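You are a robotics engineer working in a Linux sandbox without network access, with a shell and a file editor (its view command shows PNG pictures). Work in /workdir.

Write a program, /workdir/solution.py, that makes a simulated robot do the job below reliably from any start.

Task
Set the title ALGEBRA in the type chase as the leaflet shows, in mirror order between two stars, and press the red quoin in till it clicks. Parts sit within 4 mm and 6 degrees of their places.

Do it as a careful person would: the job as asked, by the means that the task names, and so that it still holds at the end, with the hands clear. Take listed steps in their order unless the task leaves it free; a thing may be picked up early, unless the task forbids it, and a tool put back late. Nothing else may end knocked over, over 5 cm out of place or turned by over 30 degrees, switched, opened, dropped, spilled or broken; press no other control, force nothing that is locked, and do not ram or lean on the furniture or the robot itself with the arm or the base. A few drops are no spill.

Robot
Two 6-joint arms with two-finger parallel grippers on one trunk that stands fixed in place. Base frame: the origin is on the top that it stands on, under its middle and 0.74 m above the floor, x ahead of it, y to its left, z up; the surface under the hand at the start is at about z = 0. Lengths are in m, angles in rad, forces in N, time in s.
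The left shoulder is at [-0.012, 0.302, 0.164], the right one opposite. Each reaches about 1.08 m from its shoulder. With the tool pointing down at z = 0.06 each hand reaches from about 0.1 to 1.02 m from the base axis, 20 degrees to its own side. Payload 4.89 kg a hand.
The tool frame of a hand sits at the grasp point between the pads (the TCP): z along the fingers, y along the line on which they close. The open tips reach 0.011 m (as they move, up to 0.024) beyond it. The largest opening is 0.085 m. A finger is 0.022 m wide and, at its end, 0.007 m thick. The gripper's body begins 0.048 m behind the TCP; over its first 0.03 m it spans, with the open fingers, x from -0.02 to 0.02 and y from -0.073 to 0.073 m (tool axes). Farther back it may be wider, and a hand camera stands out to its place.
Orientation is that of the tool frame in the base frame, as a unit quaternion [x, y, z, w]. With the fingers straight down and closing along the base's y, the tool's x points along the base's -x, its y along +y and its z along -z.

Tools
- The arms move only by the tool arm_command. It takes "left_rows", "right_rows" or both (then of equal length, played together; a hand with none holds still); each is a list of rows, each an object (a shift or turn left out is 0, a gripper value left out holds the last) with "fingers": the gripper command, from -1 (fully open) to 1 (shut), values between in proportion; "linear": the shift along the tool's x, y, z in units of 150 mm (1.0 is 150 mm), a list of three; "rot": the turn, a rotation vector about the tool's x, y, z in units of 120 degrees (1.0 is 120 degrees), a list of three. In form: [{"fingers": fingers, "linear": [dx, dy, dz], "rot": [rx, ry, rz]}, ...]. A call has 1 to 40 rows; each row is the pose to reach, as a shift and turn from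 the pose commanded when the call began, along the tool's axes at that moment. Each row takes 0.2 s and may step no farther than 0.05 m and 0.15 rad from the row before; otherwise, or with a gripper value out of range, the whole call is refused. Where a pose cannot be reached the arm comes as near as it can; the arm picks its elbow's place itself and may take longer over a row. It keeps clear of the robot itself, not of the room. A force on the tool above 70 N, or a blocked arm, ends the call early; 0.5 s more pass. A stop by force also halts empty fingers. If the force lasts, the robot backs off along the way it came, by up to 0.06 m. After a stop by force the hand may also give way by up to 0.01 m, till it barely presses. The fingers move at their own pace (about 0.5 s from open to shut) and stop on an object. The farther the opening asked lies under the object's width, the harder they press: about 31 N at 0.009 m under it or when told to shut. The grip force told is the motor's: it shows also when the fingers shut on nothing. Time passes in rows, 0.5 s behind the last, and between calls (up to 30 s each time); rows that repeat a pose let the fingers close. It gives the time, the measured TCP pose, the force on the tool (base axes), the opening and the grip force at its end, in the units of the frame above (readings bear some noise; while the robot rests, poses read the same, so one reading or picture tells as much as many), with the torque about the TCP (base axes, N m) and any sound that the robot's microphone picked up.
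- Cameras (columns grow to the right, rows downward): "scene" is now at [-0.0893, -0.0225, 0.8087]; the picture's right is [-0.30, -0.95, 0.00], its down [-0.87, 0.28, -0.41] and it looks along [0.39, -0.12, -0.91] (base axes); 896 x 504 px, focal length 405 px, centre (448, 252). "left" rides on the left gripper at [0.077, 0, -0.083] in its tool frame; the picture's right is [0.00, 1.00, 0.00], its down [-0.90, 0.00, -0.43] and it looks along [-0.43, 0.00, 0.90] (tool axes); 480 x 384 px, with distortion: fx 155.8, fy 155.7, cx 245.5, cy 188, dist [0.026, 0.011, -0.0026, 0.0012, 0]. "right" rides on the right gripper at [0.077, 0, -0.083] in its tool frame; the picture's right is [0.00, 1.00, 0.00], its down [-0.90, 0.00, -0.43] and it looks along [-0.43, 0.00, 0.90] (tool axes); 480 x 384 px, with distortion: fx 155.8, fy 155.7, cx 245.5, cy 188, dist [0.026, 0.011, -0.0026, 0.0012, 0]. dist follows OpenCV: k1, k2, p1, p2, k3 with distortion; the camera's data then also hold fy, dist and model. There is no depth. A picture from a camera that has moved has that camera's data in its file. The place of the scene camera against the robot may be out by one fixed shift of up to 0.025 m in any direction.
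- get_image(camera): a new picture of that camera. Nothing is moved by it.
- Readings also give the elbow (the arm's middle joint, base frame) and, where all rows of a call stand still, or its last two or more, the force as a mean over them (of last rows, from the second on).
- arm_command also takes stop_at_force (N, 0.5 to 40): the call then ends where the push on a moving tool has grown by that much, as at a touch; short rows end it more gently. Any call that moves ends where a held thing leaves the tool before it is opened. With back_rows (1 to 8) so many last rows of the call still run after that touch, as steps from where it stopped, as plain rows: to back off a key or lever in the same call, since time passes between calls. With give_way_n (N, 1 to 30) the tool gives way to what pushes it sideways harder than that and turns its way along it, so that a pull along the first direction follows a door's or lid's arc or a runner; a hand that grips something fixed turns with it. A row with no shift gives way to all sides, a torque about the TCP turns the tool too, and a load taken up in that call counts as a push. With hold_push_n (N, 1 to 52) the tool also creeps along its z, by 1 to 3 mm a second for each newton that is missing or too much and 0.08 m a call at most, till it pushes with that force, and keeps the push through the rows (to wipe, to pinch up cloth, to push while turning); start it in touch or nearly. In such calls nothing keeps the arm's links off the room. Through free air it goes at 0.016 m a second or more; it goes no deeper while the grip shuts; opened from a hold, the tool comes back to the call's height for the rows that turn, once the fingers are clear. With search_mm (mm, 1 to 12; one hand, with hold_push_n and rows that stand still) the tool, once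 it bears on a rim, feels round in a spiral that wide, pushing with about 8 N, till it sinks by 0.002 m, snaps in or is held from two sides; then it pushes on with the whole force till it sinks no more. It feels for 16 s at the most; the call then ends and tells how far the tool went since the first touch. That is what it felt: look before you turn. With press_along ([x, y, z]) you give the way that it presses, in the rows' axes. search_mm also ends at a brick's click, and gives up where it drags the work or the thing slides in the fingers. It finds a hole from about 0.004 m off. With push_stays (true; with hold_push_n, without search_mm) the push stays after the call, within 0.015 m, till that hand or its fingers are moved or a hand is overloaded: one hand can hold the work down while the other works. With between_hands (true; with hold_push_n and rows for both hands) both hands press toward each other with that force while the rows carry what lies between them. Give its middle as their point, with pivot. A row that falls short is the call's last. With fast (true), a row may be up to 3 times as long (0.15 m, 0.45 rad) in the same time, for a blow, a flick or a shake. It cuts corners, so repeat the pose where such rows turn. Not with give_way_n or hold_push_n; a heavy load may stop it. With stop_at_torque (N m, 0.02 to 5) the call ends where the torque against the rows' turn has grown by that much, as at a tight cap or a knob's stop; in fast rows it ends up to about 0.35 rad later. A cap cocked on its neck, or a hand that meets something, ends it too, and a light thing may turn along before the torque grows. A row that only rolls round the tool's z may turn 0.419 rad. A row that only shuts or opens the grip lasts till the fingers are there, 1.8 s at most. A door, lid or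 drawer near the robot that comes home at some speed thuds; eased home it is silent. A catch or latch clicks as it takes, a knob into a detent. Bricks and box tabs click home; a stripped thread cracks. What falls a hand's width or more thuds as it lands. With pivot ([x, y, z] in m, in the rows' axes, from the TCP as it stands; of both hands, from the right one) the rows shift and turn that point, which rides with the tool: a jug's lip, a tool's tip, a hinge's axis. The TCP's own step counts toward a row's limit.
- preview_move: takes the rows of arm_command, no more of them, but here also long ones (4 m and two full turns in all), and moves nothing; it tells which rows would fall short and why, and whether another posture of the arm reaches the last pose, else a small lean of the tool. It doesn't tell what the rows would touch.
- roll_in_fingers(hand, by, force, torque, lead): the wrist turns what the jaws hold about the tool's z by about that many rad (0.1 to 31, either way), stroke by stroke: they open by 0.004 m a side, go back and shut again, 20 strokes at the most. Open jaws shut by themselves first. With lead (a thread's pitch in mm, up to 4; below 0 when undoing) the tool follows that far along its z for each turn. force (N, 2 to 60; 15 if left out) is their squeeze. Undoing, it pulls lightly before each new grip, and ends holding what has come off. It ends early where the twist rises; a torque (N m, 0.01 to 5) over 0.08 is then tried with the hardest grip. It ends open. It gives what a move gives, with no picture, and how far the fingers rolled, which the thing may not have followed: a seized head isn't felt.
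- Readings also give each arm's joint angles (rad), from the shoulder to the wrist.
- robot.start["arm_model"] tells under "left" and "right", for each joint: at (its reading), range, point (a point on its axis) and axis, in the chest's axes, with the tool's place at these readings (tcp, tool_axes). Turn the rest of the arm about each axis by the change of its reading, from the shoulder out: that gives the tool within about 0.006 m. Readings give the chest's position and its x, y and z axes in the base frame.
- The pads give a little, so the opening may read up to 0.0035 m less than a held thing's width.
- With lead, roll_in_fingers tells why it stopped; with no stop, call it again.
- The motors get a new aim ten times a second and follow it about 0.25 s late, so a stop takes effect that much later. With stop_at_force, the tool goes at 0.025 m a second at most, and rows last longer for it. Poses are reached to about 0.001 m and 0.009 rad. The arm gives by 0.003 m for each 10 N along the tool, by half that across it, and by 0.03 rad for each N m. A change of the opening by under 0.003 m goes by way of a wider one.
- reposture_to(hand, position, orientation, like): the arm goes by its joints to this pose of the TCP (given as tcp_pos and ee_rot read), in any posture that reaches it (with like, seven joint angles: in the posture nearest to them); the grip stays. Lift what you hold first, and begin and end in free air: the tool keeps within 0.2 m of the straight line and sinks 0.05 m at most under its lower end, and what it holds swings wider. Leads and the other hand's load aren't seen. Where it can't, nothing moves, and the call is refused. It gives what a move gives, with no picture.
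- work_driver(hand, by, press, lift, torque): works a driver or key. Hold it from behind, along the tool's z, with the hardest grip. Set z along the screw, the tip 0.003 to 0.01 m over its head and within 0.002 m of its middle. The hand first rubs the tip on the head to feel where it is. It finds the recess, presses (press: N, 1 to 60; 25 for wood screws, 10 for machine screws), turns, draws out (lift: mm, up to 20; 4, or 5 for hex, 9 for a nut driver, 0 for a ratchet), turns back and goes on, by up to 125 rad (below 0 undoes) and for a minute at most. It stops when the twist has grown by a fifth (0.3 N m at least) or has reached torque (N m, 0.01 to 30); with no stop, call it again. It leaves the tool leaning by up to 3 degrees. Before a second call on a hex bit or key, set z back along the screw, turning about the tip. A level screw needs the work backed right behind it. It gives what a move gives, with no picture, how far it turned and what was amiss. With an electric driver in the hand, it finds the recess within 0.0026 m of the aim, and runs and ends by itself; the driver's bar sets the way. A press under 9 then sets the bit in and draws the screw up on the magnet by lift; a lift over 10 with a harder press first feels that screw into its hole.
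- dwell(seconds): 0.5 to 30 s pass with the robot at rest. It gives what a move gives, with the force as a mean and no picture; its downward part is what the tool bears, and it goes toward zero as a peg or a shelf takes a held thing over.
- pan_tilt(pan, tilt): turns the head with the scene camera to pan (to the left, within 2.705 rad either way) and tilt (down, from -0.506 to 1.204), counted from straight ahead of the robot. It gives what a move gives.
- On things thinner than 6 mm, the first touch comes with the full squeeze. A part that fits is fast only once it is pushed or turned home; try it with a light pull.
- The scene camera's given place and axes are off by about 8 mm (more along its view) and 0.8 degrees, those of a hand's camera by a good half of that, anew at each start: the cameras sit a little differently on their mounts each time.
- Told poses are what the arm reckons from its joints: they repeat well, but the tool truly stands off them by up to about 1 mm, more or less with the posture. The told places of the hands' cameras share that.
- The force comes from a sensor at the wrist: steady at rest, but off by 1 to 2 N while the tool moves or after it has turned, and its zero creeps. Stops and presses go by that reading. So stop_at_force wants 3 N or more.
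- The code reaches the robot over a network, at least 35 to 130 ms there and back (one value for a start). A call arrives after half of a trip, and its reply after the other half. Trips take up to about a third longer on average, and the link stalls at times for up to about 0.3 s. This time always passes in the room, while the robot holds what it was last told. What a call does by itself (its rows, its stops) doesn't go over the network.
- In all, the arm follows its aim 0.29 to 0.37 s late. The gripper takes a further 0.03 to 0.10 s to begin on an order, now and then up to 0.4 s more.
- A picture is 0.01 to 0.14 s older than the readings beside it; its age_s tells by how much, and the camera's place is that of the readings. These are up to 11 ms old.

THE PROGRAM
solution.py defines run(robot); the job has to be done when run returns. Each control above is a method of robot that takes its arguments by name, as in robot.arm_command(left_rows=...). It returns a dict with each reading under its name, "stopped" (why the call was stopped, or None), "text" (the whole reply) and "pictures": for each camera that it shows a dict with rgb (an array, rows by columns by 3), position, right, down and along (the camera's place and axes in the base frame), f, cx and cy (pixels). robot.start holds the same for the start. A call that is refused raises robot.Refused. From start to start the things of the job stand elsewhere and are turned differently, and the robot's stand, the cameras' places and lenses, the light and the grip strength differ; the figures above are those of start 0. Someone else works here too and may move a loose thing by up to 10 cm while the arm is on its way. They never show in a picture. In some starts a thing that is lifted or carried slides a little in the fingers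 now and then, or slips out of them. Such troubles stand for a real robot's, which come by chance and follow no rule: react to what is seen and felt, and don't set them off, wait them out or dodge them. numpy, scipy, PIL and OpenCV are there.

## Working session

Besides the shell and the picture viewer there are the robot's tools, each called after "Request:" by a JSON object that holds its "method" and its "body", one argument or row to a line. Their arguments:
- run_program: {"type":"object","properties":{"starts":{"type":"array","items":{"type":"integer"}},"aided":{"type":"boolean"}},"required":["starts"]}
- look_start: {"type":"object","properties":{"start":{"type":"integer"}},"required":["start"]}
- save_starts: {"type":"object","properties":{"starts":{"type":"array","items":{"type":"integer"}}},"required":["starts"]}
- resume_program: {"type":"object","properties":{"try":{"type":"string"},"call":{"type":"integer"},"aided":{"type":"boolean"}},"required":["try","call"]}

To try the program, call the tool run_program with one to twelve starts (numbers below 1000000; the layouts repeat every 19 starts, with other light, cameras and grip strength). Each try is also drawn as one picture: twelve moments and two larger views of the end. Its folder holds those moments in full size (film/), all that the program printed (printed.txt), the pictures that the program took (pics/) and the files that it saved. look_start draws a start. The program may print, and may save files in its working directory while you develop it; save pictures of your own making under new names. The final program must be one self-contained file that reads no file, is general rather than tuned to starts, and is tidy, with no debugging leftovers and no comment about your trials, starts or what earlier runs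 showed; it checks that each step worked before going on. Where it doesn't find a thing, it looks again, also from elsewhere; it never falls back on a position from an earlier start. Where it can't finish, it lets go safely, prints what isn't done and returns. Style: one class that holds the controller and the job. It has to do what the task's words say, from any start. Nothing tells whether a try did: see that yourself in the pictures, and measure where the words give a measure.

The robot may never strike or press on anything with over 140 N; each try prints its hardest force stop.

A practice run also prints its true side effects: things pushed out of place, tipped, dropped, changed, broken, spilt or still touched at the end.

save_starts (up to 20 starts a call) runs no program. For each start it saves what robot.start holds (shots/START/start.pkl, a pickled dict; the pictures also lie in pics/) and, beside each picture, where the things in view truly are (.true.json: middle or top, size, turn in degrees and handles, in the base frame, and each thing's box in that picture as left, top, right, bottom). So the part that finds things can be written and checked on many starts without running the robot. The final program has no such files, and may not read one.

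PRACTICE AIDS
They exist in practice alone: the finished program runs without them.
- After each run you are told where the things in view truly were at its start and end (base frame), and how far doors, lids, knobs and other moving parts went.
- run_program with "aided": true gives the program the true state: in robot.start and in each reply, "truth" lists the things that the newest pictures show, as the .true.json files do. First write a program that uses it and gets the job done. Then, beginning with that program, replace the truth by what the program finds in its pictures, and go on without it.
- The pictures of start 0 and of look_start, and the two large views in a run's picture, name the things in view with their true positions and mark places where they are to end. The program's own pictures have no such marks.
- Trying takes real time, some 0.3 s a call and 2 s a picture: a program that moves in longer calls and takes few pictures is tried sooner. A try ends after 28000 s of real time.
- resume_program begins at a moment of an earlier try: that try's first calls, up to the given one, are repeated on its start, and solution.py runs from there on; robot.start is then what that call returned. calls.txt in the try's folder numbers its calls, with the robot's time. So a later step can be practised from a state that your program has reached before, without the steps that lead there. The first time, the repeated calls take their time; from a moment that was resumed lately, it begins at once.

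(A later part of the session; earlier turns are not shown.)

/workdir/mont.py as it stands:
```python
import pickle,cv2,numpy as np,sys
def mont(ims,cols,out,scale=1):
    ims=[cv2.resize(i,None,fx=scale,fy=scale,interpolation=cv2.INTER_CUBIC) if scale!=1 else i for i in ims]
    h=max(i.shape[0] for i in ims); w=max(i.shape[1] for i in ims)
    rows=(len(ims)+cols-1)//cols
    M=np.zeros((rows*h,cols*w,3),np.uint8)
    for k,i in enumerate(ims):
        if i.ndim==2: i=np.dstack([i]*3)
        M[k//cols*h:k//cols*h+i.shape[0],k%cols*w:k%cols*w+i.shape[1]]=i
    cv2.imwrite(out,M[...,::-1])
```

View /workdir/runs/004_start13/film.png

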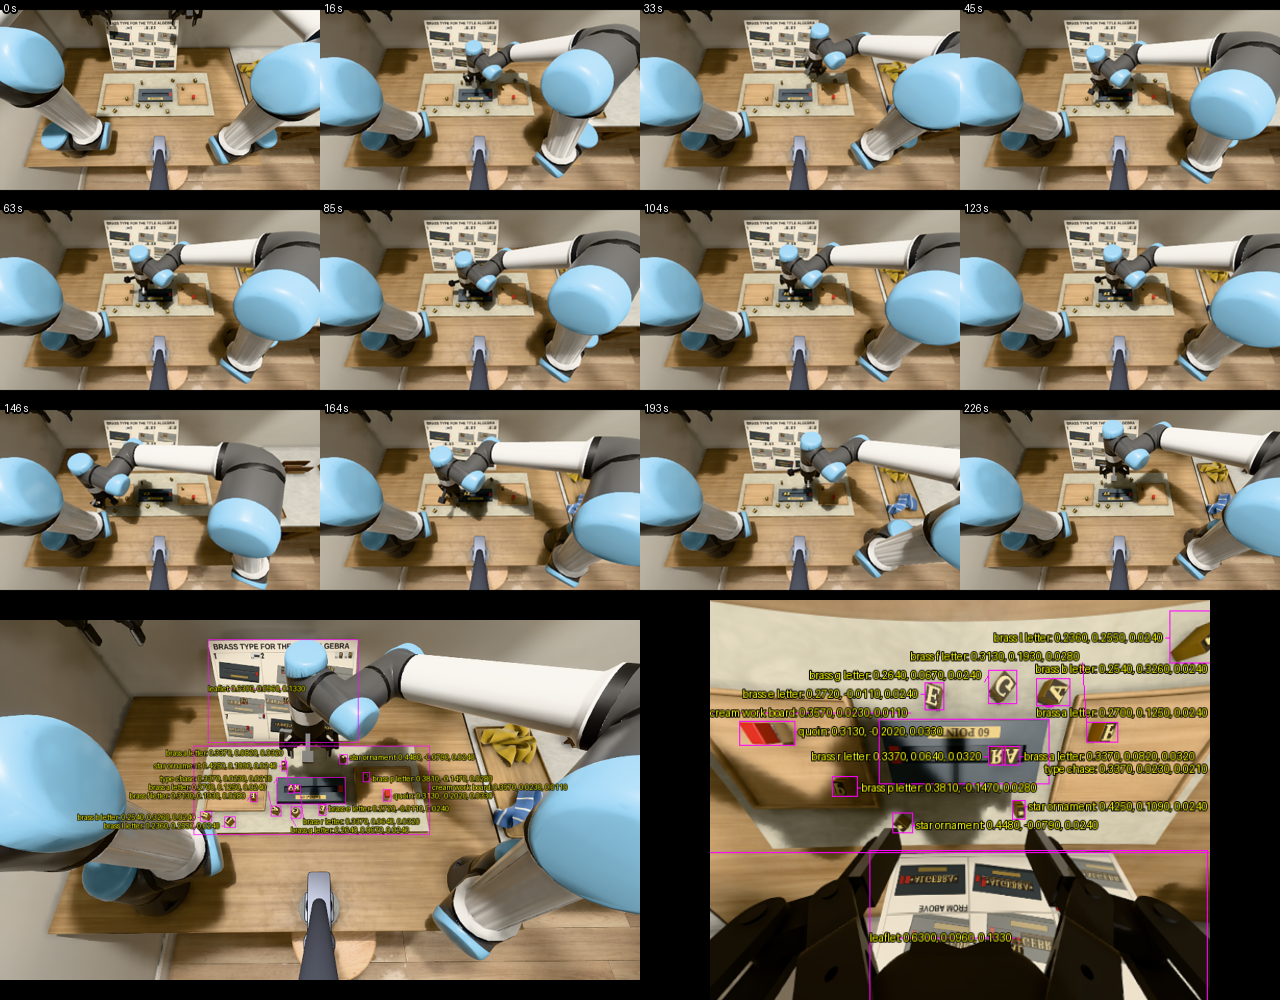

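```bash
cd /workdir; python3 -c "
from mont import *
L=pickle.load(open('runs/004_start13/log.pkl','rb'))
print([l['tag'] for l in L[:12]])
mont([l['pic']['rgb'][60:330,100:390][::-1,::-1] for l in L[:12]],4,'v/a.png',1.5)
"; sed -n 1,45p runs/004_start13/calls.txt | cut -c1-150 | tail -25
```

```text
['over star', 'held star', 'above star', 'after star', 'over a', 'held a', 'above a', 'after a', 'over r', 'held r', 'above r', 'after r']
21 27.9 s arm_command
22 29.6 s arm_command
23 30.6 s arm_command
24 31.9 s arm_command
25 33.5 s arm_command
26 33.7 s get_image
27 34.9 s arm_command
28 36.1 s arm_command
29 37.3 s arm_command
30 37.4 s get_image
31 38.2 s arm_command
32 40.3 s arm_command
33 40.4 s get_image
34 43.1 s arm_command
35 44.3 s arm_command
36 45.3 s arm_command
37 45.4 s get_image
38 46.4 s arm_command
39 48.4 s arm_command
40 51.1 s arm_command
41 51.3 s get_image
42 52.5 s arm_command
43 53.7 s arm_command
44 54.8 s arm_command
45 55.0 s get_image
```

View /workdir/v/a.png

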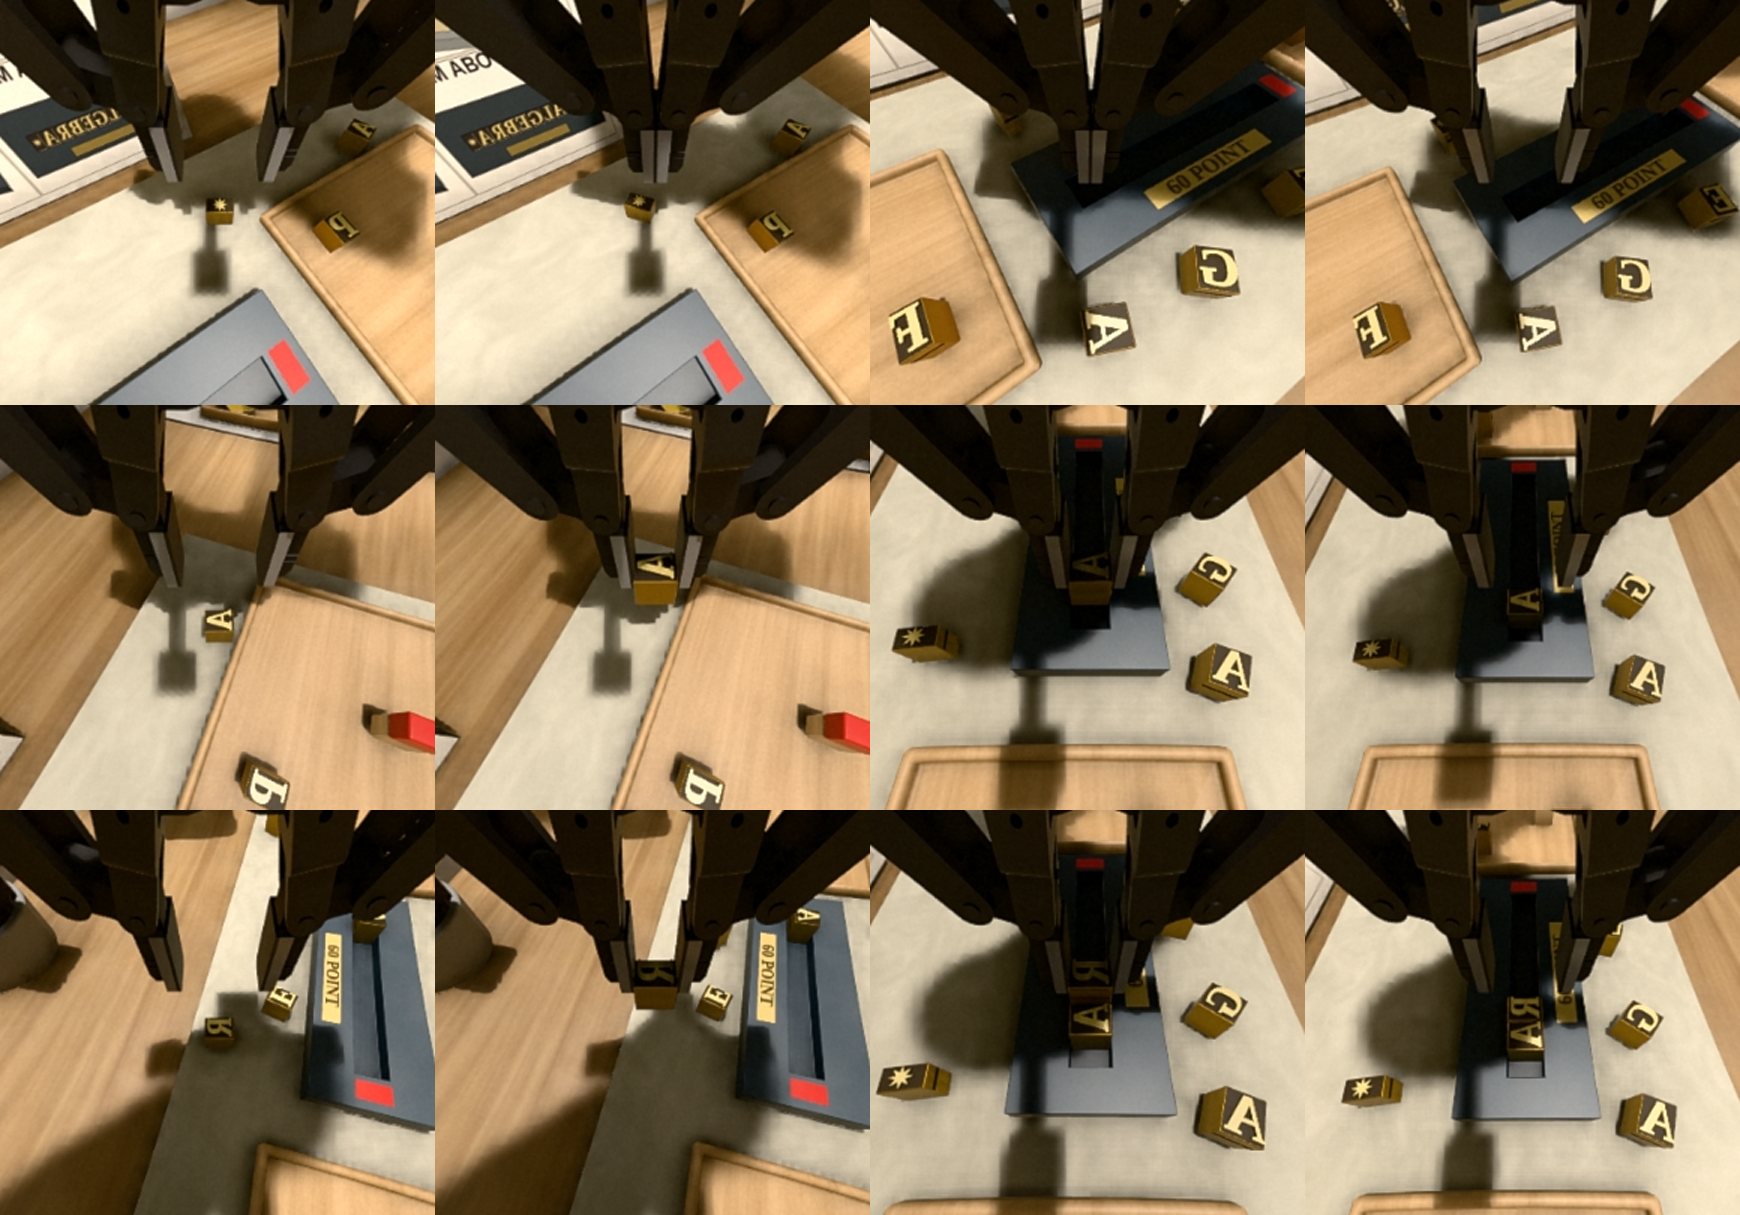

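```bash
cd /workdir; cat > lib_ex.py <<'EOF'
import numpy as np, cv2, pickle
from scipy.spatial.transform import Rotation as Rot
DOWN=Rot.from_quat([0,1,0,0]).as_matrix()
def Rz(a): return Rot.from_rotvec([0,0,a]).as_matrix()
def Ry(a): return Rot.from_rotvec([0,a,0]).as_matrix()
def wrap(a): return (a+np.pi)%(2*np.pi)-np.pi
def tool(yaw,tilt=0): return Rz(yaw)@Ry(tilt)@DOWN
SIDE={'left':1,'right':-1}
class Ex:
    def __init__(s,robot):
        s.r=robot; s.last=robot.start; s.log=[]
    def pose(s,h): return np.array(s.last[h+'_tcp_pos']),Rot.from_quat(s.last[h+'_ee_rot']).as_matrix()
    def heading(s,h,p):
        d=np.array(p[:2])-[0.06,0.42*SIDE[h]]
        return np.arctan2(d[1],d[0])+SIDE[h]*np.arcsin(min(1,0.133/np.hypot(*d)))
    def angles(s,h):
        p,R=s.pose(h); yaw=np.arctan2(-R[0,1],R[1,1]); M=Rz(-yaw)@R@DOWN
        hd=s.heading(h,p)
        return hd+wrap(yaw-hd),np.arctan2(M[0,2],M[2,2])
    def rows(s,h,poses):
        p0,R0=s.pose(h)
        return [dict(linear=list(R0.T@(p-p0)/0.15),rot=list(Rot.from_matrix(R0.T@R).as_rotvec()/np.radians(120))) for p,R in poses]
    def path(s,h,way,step=0.045,turn=0.13):
        p0=s.pose(h)[0]; y0,t0=s.angles(h); out=[]
        for p,y,t in way:
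            p=np.array(p,float); hd=s.heading(h,p); y=y0 if y is None else hd+wrap(y-hd); t=t0 if t is None else t
            n=max(1,int(np.ceil(max(np.linalg.norm(p-p0)/step,np.hypot(y-y0,t-t0)/turn))))
            out+=[(p0+(p-p0)*k/n,tool(y0+(y-y0)*k/n,t0+(t-t0)*k/n)) for k in range(1,n+1)]
            p0,y0,t0=p,y,t
        return out
    def go(s,h,way,fingers=None,step=0.045,**kw):
        P=s.path(h,way,step)
        while P:
            R0=s.pose(h)[1]; m=0
            while m<min(40,len(P)) and Rot.from_matrix(R0.T@P[m][1]).magnitude()<2.9: m+=1
            rows=s.rows(h,P[:m]); P=P[m:]
            if fingers is not None:
                for r in rows: r['fingers']=fingers
            s.last=s.r.arm_command(**{h+'_rows':rows},**kw)
            if s.last['stopped']: return False
            if 'out of reach' in s.last['text']:
                print([l for l in s.last['text'].split('\n') if 'reach' in l]); return False
        return True
    def move(s,h,p,yaw=None,tilt=0,**kw): return s.go(h,[(p,yaw,tilt)],**kw)
    def can(s,h,way):
        r=s.r.preview_move(**{h+'_rows':s.rows(h,s.path(h,way,1,1.0))})
        return 'short' not in r['text'],r['text']
    def grip(s,h,gap,**kw):
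        s.last=s.r.arm_command(**{h+'_rows':[dict(fingers=float(np.clip(1-2*gap/0.085,-1,1)))]},**kw); return s.last
    def snap(s,c,tag=''):
        r=s.r.get_image(camera=c)
        s.log.append(dict(tag=tag,cam=c,pic=r['pictures'][c],read={k:v for k,v in s.last.items() if k!='pictures'},truth=r.get('truth')))
        return r
    def save(s): pickle.dump(s.log,open('log.pkl','wb'))
    def park(s,h):
        p=s.pose(h)[0]
        s.go(h,[([p[0],p[1],max(p[2],0.2)],None,None),([0.45,0.45*SIDE[h],0.35],0,0)])
def brief(e,h,tag):
    l=e.last; extra=[x[:150] for x in l['text'].split('\n') if not x.startswith(('left','right','chest','head','t:','stopped'))]
    print(tag,l[h+'_tcp_pos'],l[h+'_ft_force'],l[h+'_finger_gap'],l[h+'_finger_force'],(l['stopped'] or '')[:70],extra)
EOF
cat lib_ex.py > solution.py; cat >> solution.py <<'EOF'
def run(robot):
    e=Ex(robot)
    e.park('left'); e.park('right'); robot.pan_tilt(pan=0,tilt=1.15)
    T=e.snap('scene','scene')['truth']
    ch=[t for t in T if t['name']=='type chase'][0]['centre']
    order=['star','a','r','b','e','g','l','a','star','quoin']
    used=set(); u=0.0808; cur=None
    for k,n in enumerate(order):
        i=[i for i,t in enumerate(T) if i not in used and (t['name']==f'brass {n} letter' or (len(n)>1 and t['name'].startswith(n)))][0]; used.add(i)
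        t=T[i]; w=t['size'][0]; c=np.array(t['centre']); top=t['foot_top_z'][1]
        h='left' if c[1]>0.1 else 'right'
        if cur and cur!=h: e.park(cur)
        cur=h
        py=np.radians(t['yaw']); ex=np.array([np.cos(py),np.sin(py),0])
        off=(0.022-w)/2+0.001
        g=c+ex*off; 
        yaw=py; pl=-np.pi/2
        if abs(wrap(yaw-e.heading(h,g)))>2.0: yaw+=np.pi; pl=np.pi/2
        e.move(h,[g[0],g[1],0.09],yaw,fingers=0.2)
        e.snap(h,'over '+n)
        zg=top-0.010+0.0235
        e.move(h,[g[0],g[1],zg]); e.grip(h,0.0); brief(e,h,'grip '+n)
        e.move(h,[g[0],g[1],0.10]); e.snap(h,'held '+n); brief(e,h,'held')
        u-=0.0005+w/2; y=ch[1]+u-off; u-=w/2
        H=top-t['foot_top_z'][0]
        e.move(h,[ch[0],y,0.10],pl)
        e.move(h,[ch[0],y,0.030+0.004+H+0.0135],pl); e.snap(h,'above '+n); brief(e,h,f'above {ch[0]:.4f} {y:.4f}')
        e.move(h,[ch[0],y,0.016+H+0.0135],pl,stop_at_force=5,step=0.002); brief(e,h,'down '+n)
        if n=='quoin':
            for f in (10,20,30,40):
                p=e.pose(h)[0]
                e.move(h,p+[0,0,-0.012],stop_at_force=f,step=0.001); brief(e,h,f'press {f}')
                if 'click' in e.last['text']: break
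        e.grip(h,0.032)
        p=e.pose(h)[0]; e.move(h,[p[0],p[1],0.09]); r=e.snap(h,'after '+n)
        print([ (t['name'],t['centre'],t['yaw'],t['tilt']) for t in r['truth'] if 'yaw' in t and abs(t['centre'][0]-ch[0])<0.015 and abs(t['centre'][1]-y)<0.013])
    e.move(h,[ch[0]+0.03,ch[1],0.08],0,fingers=-1); e.snap(h,'end')
    e.save()
EOF
```

```text
(no output)
```

Request:
{"method": "run_program", "body": {
  "starts": [12],
  "aided": true
}}

```text
start 12: the program crashed; ended at 5 s after 4 calls; force stops 0; side effects: none; picture: runs/005_start12/film.png
truly, at the start (base frame, m): star ornament middle [0.273, -0.028, 0.024], turned 169.0 degrees; brass a letter middle [0.423, -0.015, 0.024], turned 176.0 degrees; brass r letter middle [0.235, -0.112, 0.024], turned 179.0 degrees; brass b letter middle [0.222, -0.067, 0.024], turned 63.0 degrees; brass e letter middle [0.442, -0.277, 0.024], turned -10.0 degrees; brass g letter middle [0.425, 0.257, 0.024], turned 148.0 degrees; brass l letter middle [0.464, -0.18, 0.024], turned 69.0 degrees; brass a letter middle [0.405, 0.038, 0.024], turned -129.0 degrees; star ornament middle [0.318, 0.222, 0.028], turned 94.0 degrees; quoin middle [0.297, -0.261, 0.033], turned 165.0 degrees; leaflet middle [0.644, -0.103, 0.133], turned -88.0 degrees; brass f letter middle [0.313, 0.093, 0.028], turned -90.0 degrees; brass p letter middle [0.381, -0.247, 0.028], turned -92.0 degrees; cream work board middle [0.357, -0.077, 0.011], turned -90.0 degrees; type chase middle [0.337, -0.077, 0.021], turned -90.0 degrees
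truly, at the end (base frame, m): star ornament middle [0.273, -0.028, 0.024], turned 169.0 degrees; brass a letter middle [0.423, -0.015, 0.024], turned 176.0 degrees; brass r letter middle [0.235, -0.112, 0.024], turned 179.0 degrees; brass b letter middle [0.222, -0.067, 0.024], turned 63.0 degrees; brass e letter middle [0.442, -0.277, 0.024], turned -10.0 degrees; brass g letter middle [0.425, 0.257, 0.024], turned 148.0 degrees; brass l letter middle [0.464, -0.18, 0.024], turned 69.0 degrees; brass a letter middle [0.405, 0.038, 0.024], turned -129.0 degrees; star ornament middle [0.318, 0.222, 0.028], turned 94.0 degrees; quoin middle [0.297, -0.261, 0.033], turned 165.0 degrees; brass p letter middle [0.381, -0.247, 0.028], turned -92.0 degrees; yellow duster middle [0.513, -0.743, 0.024], its own corners [[0.42, -0.715, 0.007], [0.454, -0.765, 0.006], [0.565, -0.822, 0.006], [0.52, -0.642, 0.016]], 25% lying open
Traceback (most recent call last):
  File "solution.py", line 65, in run
    ch=[t for t in T if t['name']=='type chase'][0]['centre']
       ~~~~~~~~~~~~~~~~~~~~~~~~~~~~~~~~~~~~~~~~~^^^
IndexError: list index out of range
```

View /workdir/runs/005_start12/pics/004_scene.png

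```text
The path /workdir/runs/005_start12/pics/004_scene.png does not exist. Please provide a valid path.
```

```bash
cd /workdir; ls runs/005_start12/* ; cat runs/005_start12/calls.txt
```

```text
runs/005_start12/calls.txt
runs/005_start12/film.png
runs/005_start12/printed.txt
runs/005_start12/solution.py

runs/005_start12/film:
00_0s.png
01_0s.png
02_5s.png
03_5s.png
04_5s.png
05_5s.png
06_5s.png
07_5s.png
08_5s.png
09_5s.png
10_5s.png
11_5s.png

runs/005_start12/pics:
000_left.json
000_left.png
000_right.json
000_right.png
000_scene.json
000_scene.png
005_scene.json
005_scene.png
1 2.6 s arm_command
2 3.9 s arm_command
3 5.0 s pan_tilt
4 5.1 s get_image
```

View /workdir/runs/005_start12/pics/005_scene.png

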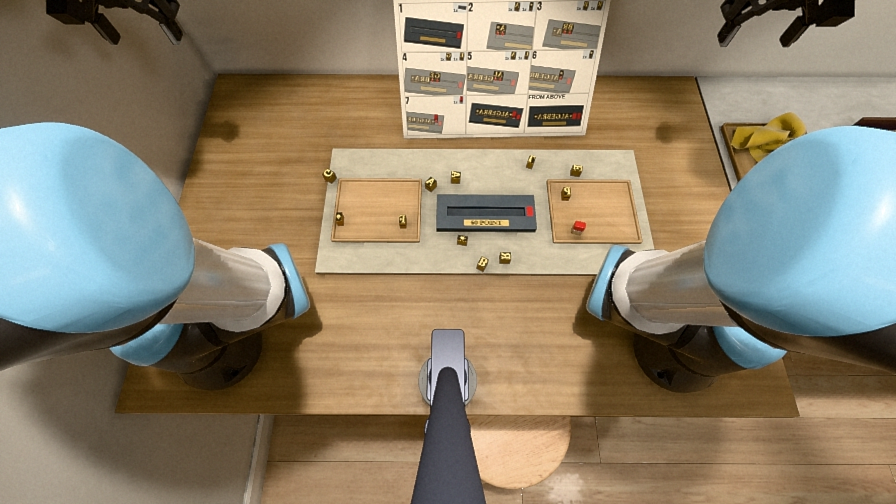

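```bash
cd /workdir; sed -i "s/^    T=e.snap('scene','scene')\['truth'\]/    T=list({(t['name'],tuple(t['centre'])):t for t in robot.start['truth']+e.snap('scene','scene')['truth']}.values())/" solution.py; grep -n "T=list" solution.py
```

```text
64:    T=list({(t['name'],tuple(t['centre'])):t for t in robot.start['truth']+e.snap('scene','scene')['truth']}.values())
```

Request:
{"method": "run_program", "body": {
  "starts": [12],
  "aided": true
}}

```text
start 12: the program ran to its end; ended at 195 s after 145 calls; force stops 0; side effects: none; picture: runs/006_start12/film.png
truly, at the start (base frame, m): star ornament middle [0.273, -0.028, 0.024], turned 169.0 degrees; brass a letter middle [0.423, -0.015, 0.024], turned 176.0 degrees; brass r letter middle [0.235, -0.112, 0.024], turned 179.0 degrees; brass b letter middle [0.222, -0.067, 0.024], turned 63.0 degrees; brass e letter middle [0.442, -0.277, 0.024], turned -10.0 degrees; brass g letter middle [0.425, 0.257, 0.024], turned 148.0 degrees; brass l letter middle [0.464, -0.18, 0.024], turned 69.0 degrees; brass a letter middle [0.405, 0.038, 0.024], turned -129.0 degrees; star ornament middle [0.318, 0.222, 0.028], turned 94.0 degrees; quoin middle [0.297, -0.261, 0.033], turned 165.0 degrees; leaflet middle [0.644, -0.103, 0.133], turned -88.0 degrees; brass f letter middle [0.313, 0.093, 0.028], turned -90.0 degrees; brass p letter middle [0.381, -0.247, 0.028], turned -92.0 degrees; cream work board middle [0.357, -0.077, 0.011], turned -90.0 degrees; type chase middle [0.337, -0.077, 0.021], turned -90.0 degrees
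truly, at the end (base frame, m): star ornament middle [0.337, -0.004, 0.032], turned -90.0 degrees; brass a letter middle [0.337, -0.019, 0.032], turned -90.0 degrees; brass r letter middle [0.337, -0.036, 0.032], turned -90.0 degrees; brass b letter middle [0.337, -0.053, 0.032], turned -90.0 degrees; brass e letter middle [0.337, -0.069, 0.032], turned -90.0 degrees; brass g letter middle [0.337, -0.087, 0.032], turned -90.0 degrees; brass l letter middle [0.337, -0.105, 0.032], turned -91.0 degrees; brass a letter middle [0.337, -0.121, 0.032], turned -91.0 degrees; star ornament middle [0.337, -0.137, 0.032], turned -90.0 degrees; quoin middle [0.337, -0.15, 0.037], turned -90.0 degrees; type chase middle [0.337, -0.077, 0.021], turned -90.0 degrees; cream work board middle [0.357, -0.077, 0.011], turned -90.0 degrees; brass p letter middle [0.381, -0.247, 0.028], turned -92.0 degrees; brass f letter middle [0.313, 0.093, 0.028], turned -90.0 degrees; leaflet middle [0.644, -0.103, 0.133], turned -88.0 degrees
, 0.032], -90.0, 0), ('type chase', [0.337, -0.077, 0.021], -90.0, 0)]
grip g [0.4229, 0.258, 0.0485] [1.0, -0.7, 1.5] 0.0213 26.8  []
held [0.4227, 0.2581, 0.0996] [1.2, -0.4, -0.4] 0.0213 27.1  []
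above 0.3370 -0.0902 [0.3372, -0.0895, 0.0711] [-1.8, 0.2, -1.8] 0.0213 26.9  []
down g [0.3372, -0.0904, 0.0564] [0.5, 0.3, 0.8] 0.0213 26.9 stopped in row 10 (left hand): the force on the tool changed by as muc []
[('brass g letter', [0.337, -0.087, 0.032], -90.0, 0)]
grip l [0.4661, -0.1756, 0.0485] [3.6, 2.3, -4.1] 0.0213 27.3  []
held [0.4657, -0.1756, 0.1002] [3.5, 2.7, -5.6] 0.0213 27.0  []
above 0.3370 -0.1097 [0.3374, -0.1101, 0.0704] [0.1, 0.3, -0.8] 0.0213 27.3  []
down l [0.3375, -0.1098, 0.0657] [-1.2, 0.0, -1.1] 0.0213 27.1 stopped in row 5 (right hand): the force on the tool changed by as muc []
[('brass l letter', [0.337, -0.105, 0.032], -91.0, 0)]
grip a [0.4029, 0.036, 0.0484] [3.2, 2.2, -4.1] 0.0213 26.8  []
held [0.4032, 0.0359, 0.0994] [2.5, 1.9, -5.1] 0.0213 26.6  []
above 0.3370 -0.1242 [0.3374, -0.1242, 0.0708] [3.9, 2.3, -5.3] 0.0213 27.0  []
down a [0.3373, -0.124, 0.066] [-0.6, 0.5, -0.4] 0.0213 26.7 stopped in row 5 (right hand): the force on the tool changed by as muc []
[('brass a letter', [0.337, -0.121, 0.032], -90.0, 0)]
grip star [0.317, 0.2282, 0.0526] [0.4, 0.7, -0.1] 0.0213 26.7  []
held [0.3181, 0.2279, 0.1003] [0.5, 0.0, -1.1] 0.0213 26.9  []
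above 0.3370 -0.1427 [0.3365, -0.143, 0.0703] [3.2, -1.8, 2.1] 0.0213 27.4  []
down star [0.3369, -0.1432, 0.0567] [0.1, 0.1, 0.6] 0.0213 26.5 stopped in row 9 (left hand): the force on the tool changed by as much []
[('star ornament', [0.337, -0.137, 0.032], -90.0, 0)]
grip quoin [0.2922, -0.2599, 0.0639] [-1.9, -1.4, 2.6] 0.0213 26.7  []
held [0.292, -0.2597, 0.0998] [-2.4, -1.2, 1.5] 0.0213 27.1  []
above 0.3370 -0.1552 [0.3368, -0.1558, 0.0823] [-0.1, 0.2, -0.9] 0.0213 26.7  []
down quoin [0.337, -0.1548, 0.0763] [-0.5, 0.7, 0.3] 0.0213 26.4 stopped in row 6 (right hand): the force on the tool changed by as muc []
press 10 [0.3367, -0.1546, 0.0682] [1.2, 1.6, -2.3] 0.0213 26.9 stopped in row 12 (right hand): the force on the tool changed by as mu ['heard: snap']
press 20 [0.3367, -0.1547, 0.0681] [-0.8, -0.1, 0.6] 0.0213 26.7 stopped in row 10 (right hand): the force on the tool changed by as mu []
press 30 [0.3368, -0.1549, 0.0636] [-4.5, 0.6, 21.7] 0.0213 27.0  []
press 40 [0.3368, -0.1549, 0.0597] [-11.3, -3.5, 44.8] 0.0213 26.6  []
[('quoin', [0.337, -0.15, 0.037], -90.0, 0)]
```

```bash
cd /workdir; cat runs/006_start12/printed.txt | cut -c1-250 | head -48
```

```text
grip star [0.2678, -0.0271, 0.0485] [-0.3, -0.3, 0.9] 0.0213 26.5  []
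held [0.2669, -0.0267, 0.1] [-0.3, 0.5, -1.1] 0.0213 26.8  []
above 0.3370 -0.0087 [0.3373, -0.0086, 0.0706] [1.9, 1.3, -3.0] 0.0213 26.5  []
down star [0.3371, -0.0086, 0.0565] [0.6, 0.1, 0.1] 0.0213 26.6 stopped in row 10 (right hand): the force on the tool changed by as mu []
[('star ornament', [0.337, -0.004, 0.032], -90.0, 0)]
grip a [0.4201, -0.0148, 0.0485] [-1.5, -0.9, 3.0] 0.0213 26.9  []
held [0.42, -0.0148, 0.0995] [-2.0, -1.7, 1.1] 0.0213 27.0  []
above 0.3370 -0.0212 [0.337, -0.0215, 0.0713] [0.3, -0.2, -0.8] 0.0213 26.7  []
down a [0.337, -0.0215, 0.0564] [0.2, -0.7, 0.5] 0.0213 26.7 stopped in row 10 (right hand): the force on the tool changed by as mu []
[('brass a letter', [0.337, -0.019, 0.032], -90.0, 0)]
grip r [0.2313, -0.1116, 0.0485] [-2.0, -1.5, 2.4] 0.0213 26.9  []
held [0.2311, -0.1119, 0.0998] [-1.7, -1.4, 1.1] 0.0213 26.9  []
above 0.3370 -0.0397 [0.3364, -0.0396, 0.0712] [-0.1, 0.0, -0.4] 0.0213 27.1  []
down r [0.3368, -0.0394, 0.0564] [-0.4, 0.1, 0.5] 0.0213 26.8 stopped in row 10 (right hand): the force on the tool changed by as mu []
[('brass r letter', [0.337, -0.036, 0.032], -90.0, 0)]
grip b [0.2237, -0.063, 0.0488] [-1.0, -0.7, 0.2] 0.0213 26.9  []
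held [0.2234, -0.0633, 0.0998] [-0.6, -0.3, -1.2] 0.0213 27.1  []
above 0.3370 -0.0572 [0.3368, -0.0575, 0.0706] [-3.7, -2.7, 4.0] 0.0213 26.5  []
down b [0.337, -0.0572, 0.0568] [-0.5, -0.1, 0.6] 0.0213 26.7 stopped in row 10 (right hand): the force on the tool changed by as mu []
[('brass b letter', [0.337, -0.053, 0.032], -90.0, 0)]
grip e [0.4455, -0.2779, 0.0486] [1.7, 1.2, -2.0] 0.0213 27.2  []
held [0.4455, -0.2778, 0.0998] [1.8, 1.4, -3.5] 0.0213 27.3  []
above 0.3370 -0.0737 [0.3366, -0.0738, 0.0708] [0.3, 0.2, -0.4] 0.0213 26.8  []
down e [0.3371, -0.0731, 0.0567] [-0.4, 0.3, 0.3] 0.0213 26.4 stopped in row 10 (right hand): the force on the tool changed by as mu []
[('brass e letter', [0.337, -0.069, 0.032], -90.0, 0), ('type chase', [0.337, -0.077, 0.021], -90.0, 0)]
grip g [0.4229, 0.258, 0.0485] [1.0, -0.7, 1.5] 0.0213 26.8  []
held [0.4227, 0.2581, 0.0996] [1.2, -0.4, -0.4] 0.0213 27.1  []
above 0.3370 -0.0902 [0.3372, -0.0895, 0.0711] [-1.8, 0.2, -1.8] 0.0213 26.9  []
down g [0.3372, -0.0904, 0.0564] [0.5, 0.3, 0.8] 0.0213 26.9 stopped in row 10 (left hand): the force on the tool changed by as muc []
[('brass g letter', [0.337, -0.087, 0.032], -90.0, 0)]
grip l [0.4661, -0.1756, 0.0485] [3.6, 2.3, -4.1] 0.0213 27.3  []
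held [0.4657, -0.1756, 0.1002] [3.5, 2.7, -5.6] 0.0213 27.0  []
above 0.3370 -0.1097 [0.3374, -0.1101, 0.0704] [0.1, 0.3, -0.8] 0.0213 27.3  []
down l [0.3375, -0.1098, 0.0657] [-1.2, 0.0, -1.1] 0.0213 27.1 stopped in row 5 (right hand): the force on the tool changed by as muc []
[('brass l letter', [0.337, -0.105, 0.032], -91.0, 0)]
grip a [0.4029, 0.036, 0.0484] [3.2, 2.2, -4.1] 0.0213 26.8  []
held [0.4032, 0.0359, 0.0994] [2.5, 1.9, -5.1] 0.0213 26.6  []
above 0.3370 -0.1242 [0.3374, -0.1242, 0.0708] [3.9, 2.3, -5.3] 0.0213 27.0  []
down a [0.3373, -0.124, 0.066] [-0.6, 0.5, -0.4] 0.0213 26.7 stopped in row 5 (right hand): the force on the tool changed by as muc []
[('brass a letter', [0.337, -0.121, 0.032], -90.0, 0)]
grip star [0.317, 0.2282, 0.0526] [0.4, 0.7, -0.1] 0.0213 26.7  []
held [0.3181, 0.2279, 0.1003] [0.5, 0.0, -1.1] 0.0213 26.9  []
above 0.3370 -0.1427 [0.3365, -0.143, 0.0703] [3.2, -1.8, 2.1] 0.0213 27.4  []
down star [0.3369, -0.1432, 0.0567] [0.1, 0.1, 0.6] 0.0213 26.5 stopped in row 9 (left hand): the force on the tool changed by as much []
[('star ornament', [0.337, -0.137, 0.032], -90.0, 0)]
grip quoin [0.2922, -0.2599, 0.0639] [-1.9, -1.4, 2.6] 0.0213 26.7  []
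held [0.292, -0.2597, 0.0998] [-2.4, -1.2, 1.5] 0.0213 27.1  []
above 0.3370 -0.1552 [0.3368, -0.1558, 0.0823] [-0.1, 0.2, -0.9] 0.0213 26.7  []
```

```bash
cd /workdir; python3 -c "
from mont import *
L=pickle.load(open('runs/006_start12/log.pkl','rb'))
print([(i,l['tag']) for i,l in enumerate(L)])
sel=[l for l in L if l['tag'] in('above l','after l','over quoin','held quoin','above quoin','after quoin','end','held star')]
mont([l['pic']['rgb'][60:330,100:390][::-1,::-1] for l in sel],3,'v/a.png',1.6)
"
```

```text
[(0, 'scene'), (1, 'over star'), (2, 'held star'), (3, 'above star'), (4, 'after star'), (5, 'over a'), (6, 'held a'), (7, 'above a'), (8, 'after a'), (9, 'over r'), (10, 'held r'), (11, 'above r'), (12, 'after r'), (13, 'over b'), (14, 'held b'), (15, 'above b'), (16, 'after b'), (17, 'over e'), (18, 'held e'), (19, 'above e'), (20, 'after e'), (21, 'over g'), (22, 'held g'), (23, 'above g'), (24, 'after g'), (25, 'over l'), (26, 'held l'), (27, 'above l'), (28, 'after l'), (29, 'over a'), (30, 'held a'), (31, 'above a'), (32, 'after a'), (33, 'over star'), (34, 'held star'), (35, 'above star'), (36, 'after star'), (37, 'over quoin'), (38, 'held quoin'), (39, 'above quoin'), (40, 'after quoin'), (41, 'end')]
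```

View /workdir/v/a.png

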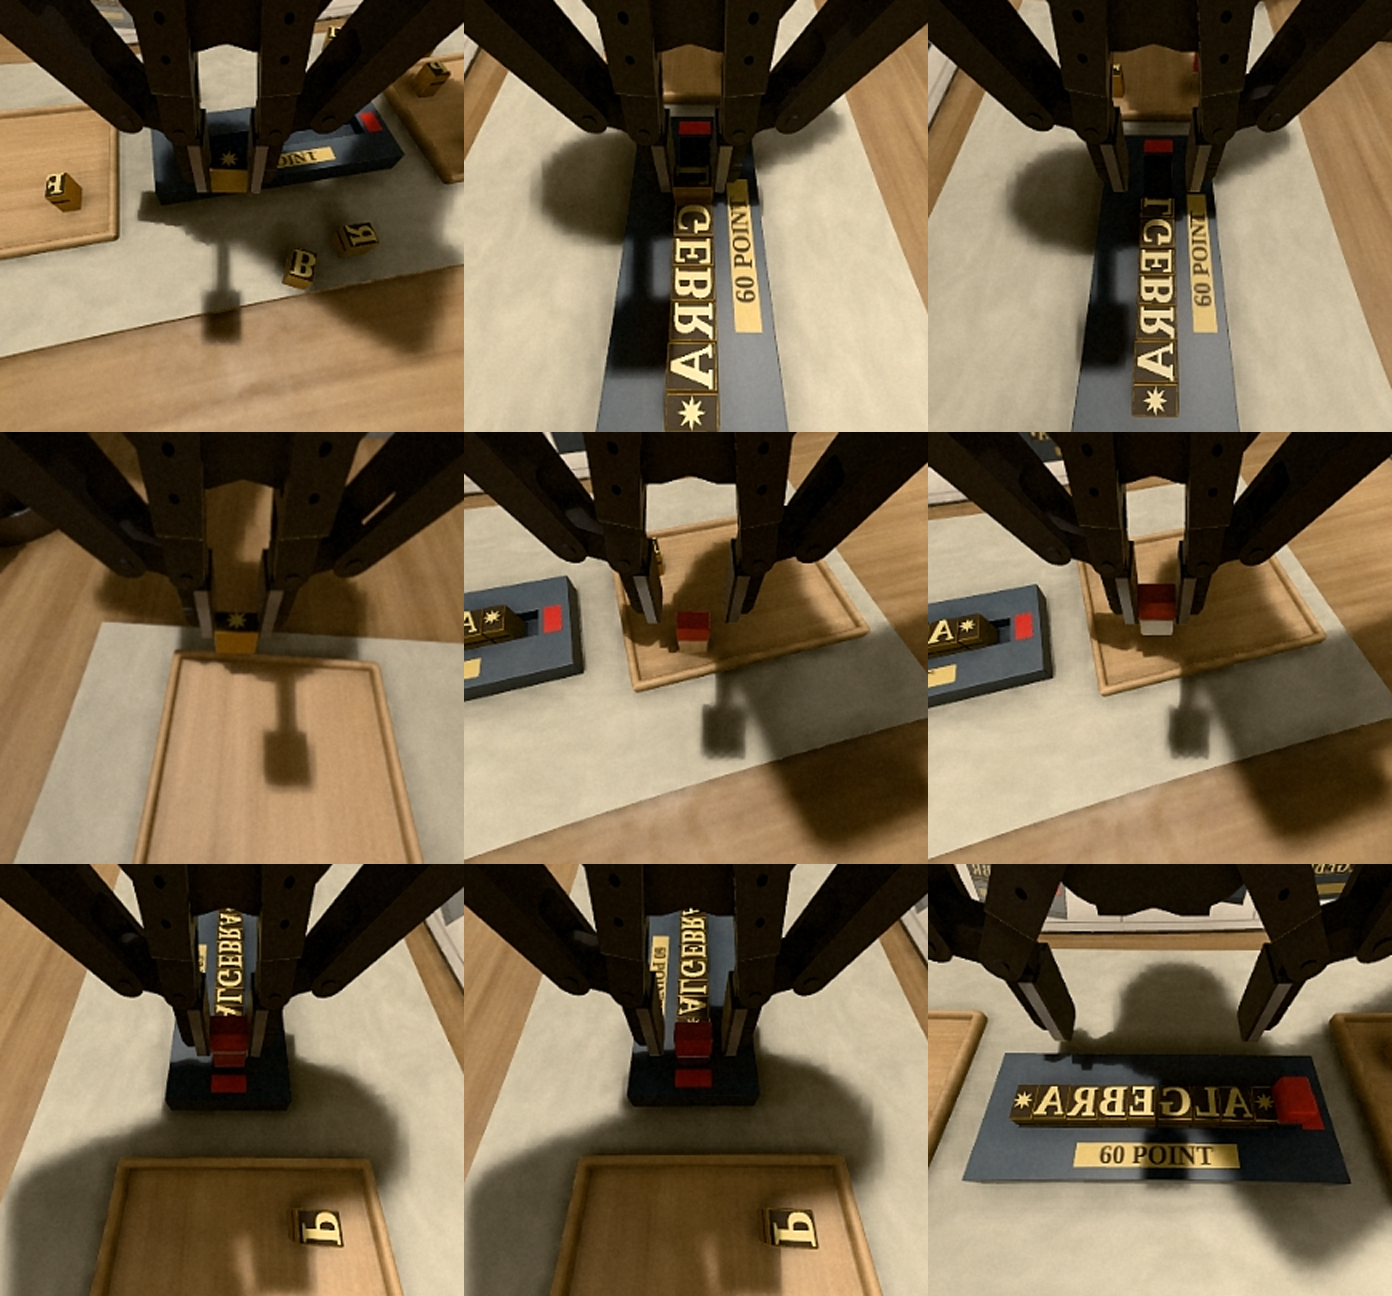

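```bash
cd /workdir; cat lib_ex.py > solution.py; cat >> solution.py <<'EOF'
import time
def run(robot):
    e=Ex(robot)
    e.park('left'); e.park('right')
    res={}
    def table(h,name,yawf,tilt):
        t0=time.time()
        print(name)
        for x in (0.32,0.28,0.24,0.20,0.16,0.12):
            line=''
            for y in (0.43,0.39,0.35,0.31,0.27,0.23,0.19,0.1):
                if np.hypot(x-0.06,y-0.42)<0.12: line+=' .'; continue
                p=np.array([x,y,0.035]); yw=yawf(p)
                up=-tool(yw,tilt)[:,2]*0.08
                ok,txt=e.can(h,[([0.33,0.1,0.15],None,0),(p+up,yw,tilt),(p,yw,tilt)])
                res[name,x,y]=txt
                line+=' o' if ok else ' X'
            print(x,line)
        print(time.time()-t0)
    radial=lambda p: np.arctan2(p[1]-0.42,p[0]-0.06)
    table('left','left vertical cam out',lambda p:radial(p)+np.pi,0)
    table('left','left vertical cam side',lambda p:radial(p)+np.pi/2,0)
    table('left','left lean .35 cam out',lambda p:radial(p)+np.pi,-0.35)
    table('left','left lean .6 cam in',lambda p:radial(p),0.6)
    table('right','right vertical',lambda p:radial(p)+np.pi,0)
    table('right','right vertical cam side',lambda p:radial(p)+np.pi/2,0)
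    e.move('left',[0.60,0.30,0.55],0)
    table('right','right vertical, left high',lambda p:radial(p)+np.pi,0)
    table('right','right lean .4, left high',lambda p:radial(p)+np.pi,-0.4)
    e.snap('scene')
    pickle.dump(res,open('res.pkl','wb'))
EOF
```

```text
(no output)
```

Request:
{"method": "run_program", "body": {
  "starts": [4]
}}

```text
start 4: the program ran to its end; ended at 48 s after 348 calls; force stops 0; side effects: none; picture: runs/007_start4/film.png
truly, at the start (base frame, m): star ornament middle [0.351, -0.006, 0.024], turned 108.0 degrees; brass a letter middle [0.336, -0.311, 0.024], turned 0.0 degrees; brass r letter middle [0.196, -0.111, 0.024], turned 126.0 degrees; brass b letter middle [0.185, 0.39, 0.008], turned 166.0 degrees; brass e letter middle [0.182, -0.17, 0.024], turned 89.0 degrees; brass g letter middle [0.195, 0.307, 0.024], turned -16.0 degrees; brass l letter middle [0.351, -0.085, 0.024], turned 42.0 degrees; brass a letter middle [0.43, 0.139, 0.024], turned 31.0 degrees; star ornament middle [0.19, 0.082, 0.024], turned 142.0 degrees; quoin middle [0.263, -0.202, 0.033], turned -90.0 degrees; leaflet middle [0.586, -0.001, 0.133], turned -93.0 degrees; brass f letter middle [0.263, 0.193, 0.028], turned -90.0 degrees; cream work board middle [0.307, 0.023, 0.011], turned -90.0 degrees; type chase middle [0.287, 0.023, 0.021], turned -90.0 degrees; brass p letter middle [0.331, -0.147, 0.028], turned -92.0 degrees
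truly, at the end (base frame, m): star ornament middle [0.351, -0.006, 0.024], turned 108.0 degrees; brass a letter middle [0.336, -0.311, 0.024], turned 0.0 degrees; brass r letter middle [0.196, -0.111, 0.024], turned 126.0 degrees; brass e letter middle [0.182, -0.17, 0.024], turned 89.0 degrees; brass g letter middle [0.195, 0.307, 0.024], turned -16.0 degrees; brass l letter middle [0.351, -0.085, 0.024], turned 42.0 degrees; brass a letter middle [0.43, 0.139, 0.024], turned 31.0 degrees; star ornament middle [0.19, 0.082, 0.024], turned 142.0 degrees; quoin middle [0.263, -0.202, 0.033], turned -90.0 degrees; yellow duster middle [0.464, -0.643, 0.024], its own corners [[0.371, -0.615, 0.007], [0.405, -0.665, 0.006], [0.515, -0.721, 0.006], [0.47, -0.542, 0.016]], 25% lying open; rag tray middle [0.337, -0.632, 0.007], turned -90.0 degrees; blue paste cloth middle [0.232, -0.62, 0.027], its own corners [[0.294, -0.62, 0.015], [0.252, -0.696, 0.006], [0.301, -0.654, 0.006], [0.192, -0.529, 0.001]], 20% lying open
left vertical cam out
0.32  X o o o o o o o
0.28  X X X o o o o o
0.24  X X X X X o o o
0.2  X X X X X X o o
0.16  . . X X X X o o
0.12  . . . X X X X o
27.363295793533325
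left vertical cam side
0.32  o o o o o o o o
0.28  X X X o o o o o
0.24  X X X X X o o o
0.2  X X X X X X o o
0.16  . . X X X X o o
0.12  . . . X X X X o
18.54209876060486
left lean .35 cam out
0.32  X o o o o o o o
0.28  X o o o o o o o
0.24  X o o o o o o o
0.2  X o o o o o o o
0.16  . . X o o o o o
0.12  . . . X o o o o
21.400115728378296
left lean .6 cam in
0.32  o o o o o o o o
0.28  o o o o o o o o
0.24  o o o o o o o o
0.2  o o o o o o o o
0.16  . . o o o o o o
0.12  . . . o o o o o
16.314069986343384
right vertical
0.32  X o o o o o o o
0.28  X o o o o o o o
0.24  X X X X X X o o
0.2  X X X X X X X o
0.16  . . X X X X X o
0.12  . . . X X X X o
35.16040372848511
right vertical cam side
0.32  o o o o o o o o
0.28  o o o o o o o o
0.24  X X X X X X o o
0.2  X X X X X X X o
0.16  . . X X X X X o
0.12  . . . X X X X o
22.465521097183228
right vertical, left high
0.32  X o o o o o o o
0.28  X o o o o o o o
0.24  X X o o o o o o
0.2  X X X X X o o o
0.16  . . X X X X X o
0.12  . . . X X X X o
28.15198540687561
right lean .4, left high
0.32  X o o o o o o o
0.28  X o o o o o o o
0.24  X o o o o o o o
0.2  X o o o o o o o
0.16  . . X X X o o o
0.12  . . . X X X o o
22.973792552947998
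```

```bash
cd /workdir; d=$(ls -d runs/*_start4 | tail -1); cat $d/printed.txt; python3 -c "
import pickle
r=pickle.load(open('$d/res.pkl','rb'))
for k,v in r.items():
    if k[1:] in((0.2,0.39),(0.16,0.31)): print(k,v[:330])
"
```

```text
left vertical cam out
0.32  X o o o o o o o
0.28  X X X o o o o o
0.24  X X X X X o o o
0.2  X X X X X X o o
0.16  . . X X X X o o
0.12  . . . X X X X o
27.363295793533325
left vertical cam side
0.32  o o o o o o o o
0.28  X X X o o o o o
0.24  X X X X X o o o
0.2  X X X X X X o o
0.16  . . X X X X o o
0.12  . . . X X X X o
18.54209876060486
left lean .35 cam out
0.32  X o o o o o o o
0.28  X o o o o o o o
0.24  X o o o o o o o
0.2  X o o o o o o o
0.16  . . X o o o o o
0.12  . . . X o o o o
21.400115728378296
left lean .6 cam in
0.32  o o o o o o o o
0.28  o o o o o o o o
0.24  o o o o o o o o
0.2  o o o o o o o o
0.16  . . o o o o o o
0.12  . . . o o o o o
16.314069986343384
right vertical
0.32  X o o o o o o o
0.28  X o o o o o o o
0.24  X X X X X X o o
0.2  X X X X X X X o
0.16  . . X X X X X o
0.12  . . . X X X X o
35.16040372848511
right vertical cam side
0.32  o o o o o o o o
0.28  o o o o o o o o
0.24  X X X X X X o o
0.2  X X X X X X X o
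0.16  . . X X X X X o
0.12  . . . X X X X o
22.465521097183228
right vertical, left high
0.32  X o o o o o o o
0.28  X o o o o o o o
0.24  X X o o o o o o
0.2  X X X X X o o o
0.16  . . X X X X X o
0.12  . . . X X X X o
28.15198540687561
right lean .4, left high
0.32  X o o o o o o o
0.28  X o o o o o o o
0.24  X o o o o o o o
0.2  X o o o o o o o
0.16  . . X X X o o o
0.12  . . . X X X o o
22.973792552947998
('left vertical cam out', 0.2, 0.39) left hand would fall short: row 4, 5 (row 4: the arm would meet the robot's body; short by 0.092 m and 0.838 rad; no clear posture reaches the last pose from here; it does with the tool turned by [0.506, -0.105, 0.0] rad about the base axes)
('left vertical cam out', 0.16, 0.31) left hand would fall short: row 4, 5 (row 4: the arm would meet the robot's body; short by 0.063 m and 0.541 rad; no clear posture reaches the last pose from here; it does with the tool turned by [0.349, -0.384, 0.0] rad about the base axes)
('left vertical cam side', 0.2, 0.39) left hand would fall short: row 3, 4 (row 3: the arm would meet the robot's body; short by 0.071 m and 0.314 rad; no clear posture reaches the last pose from here)
('left vertical cam side', 0.16, 0.31) left hand would fall short: row 2, 3 (row 2: the arm would meet the robot's body; short by 0.045 m and 0.122 rad; no clear posture reaches the last pose from here)
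('left lean .35 cam out', 0.2, 0.39) every row is in reach
('left lean .35 cam out', 0.16, 0.31) every row is in reach
('left lean .6 cam in', 0.2, 0.39) every row is in reach
('left lean .6 cam in', 0.16, 0.31) every row is in reach
('right vertical', 0.2, 0.39) right hand would fall short: row 3, 4, 5 (row 3: the arm would meet the other arm; short by 0.056 m and 0.506 rad; no clear posture reaches the last pose from here; it does with the tool turned by [0.052, 0.262, 0.0] rad about the base axes)
('right vertical', 0.16, 0.31) right hand would fall short: row 3, 4, 5 (row 3: the arm would meet the other arm; short by 0.046 m and 0.401 rad; no clear posture reaches the last pose from here)
('right vertical cam side', 0.2, 0.39) right hand would fall short: row 3, 4 (row 3: the arm would meet the other arm; short by 0.149 m and 0.628 rad; no clear posture reaches the last pose from here)
('right vertical cam side', 0.16, 0.31) right hand would fall short: row 2, 3 (row 2: the arm would meet the other arm; short by 0.126 m and 0.349 rad; no clear posture reaches the last pose from here)
('right vertical, left high', 0.2, 0.39) right hand would fall short: row 4, 5 (row 4: the arm would meet the other arm; short by 0.077 m and 0.698 rad; no clear posture reaches the last pose from here; it does with the tool turned by [0.052, 0.262, 0.0] rad about the base axes)
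('right vertical, left high', 0.16, 0.31) right hand would fall short: row 3, 4, 5 (row 3: the arm would meet the other arm; short by 0.005 m and 0.035 rad; no clear posture reaches the last pose from here; it does with the tool turned by [0.017, 0.524, 0.0] rad about the base axes)
('right lean .4, left high', 0.2, 0.39) every row is in reach
('right lean .4, left high', 0.16, 0.31) right hand would fall short: row 5 (row 5: the arm would meet the other arm; short by 0.081 m and 0.017 rad; no clear posture reaches the last pose from here; it does with the tool turned by [-0.157, 0.175, 0.105] rad about the base axes)
```

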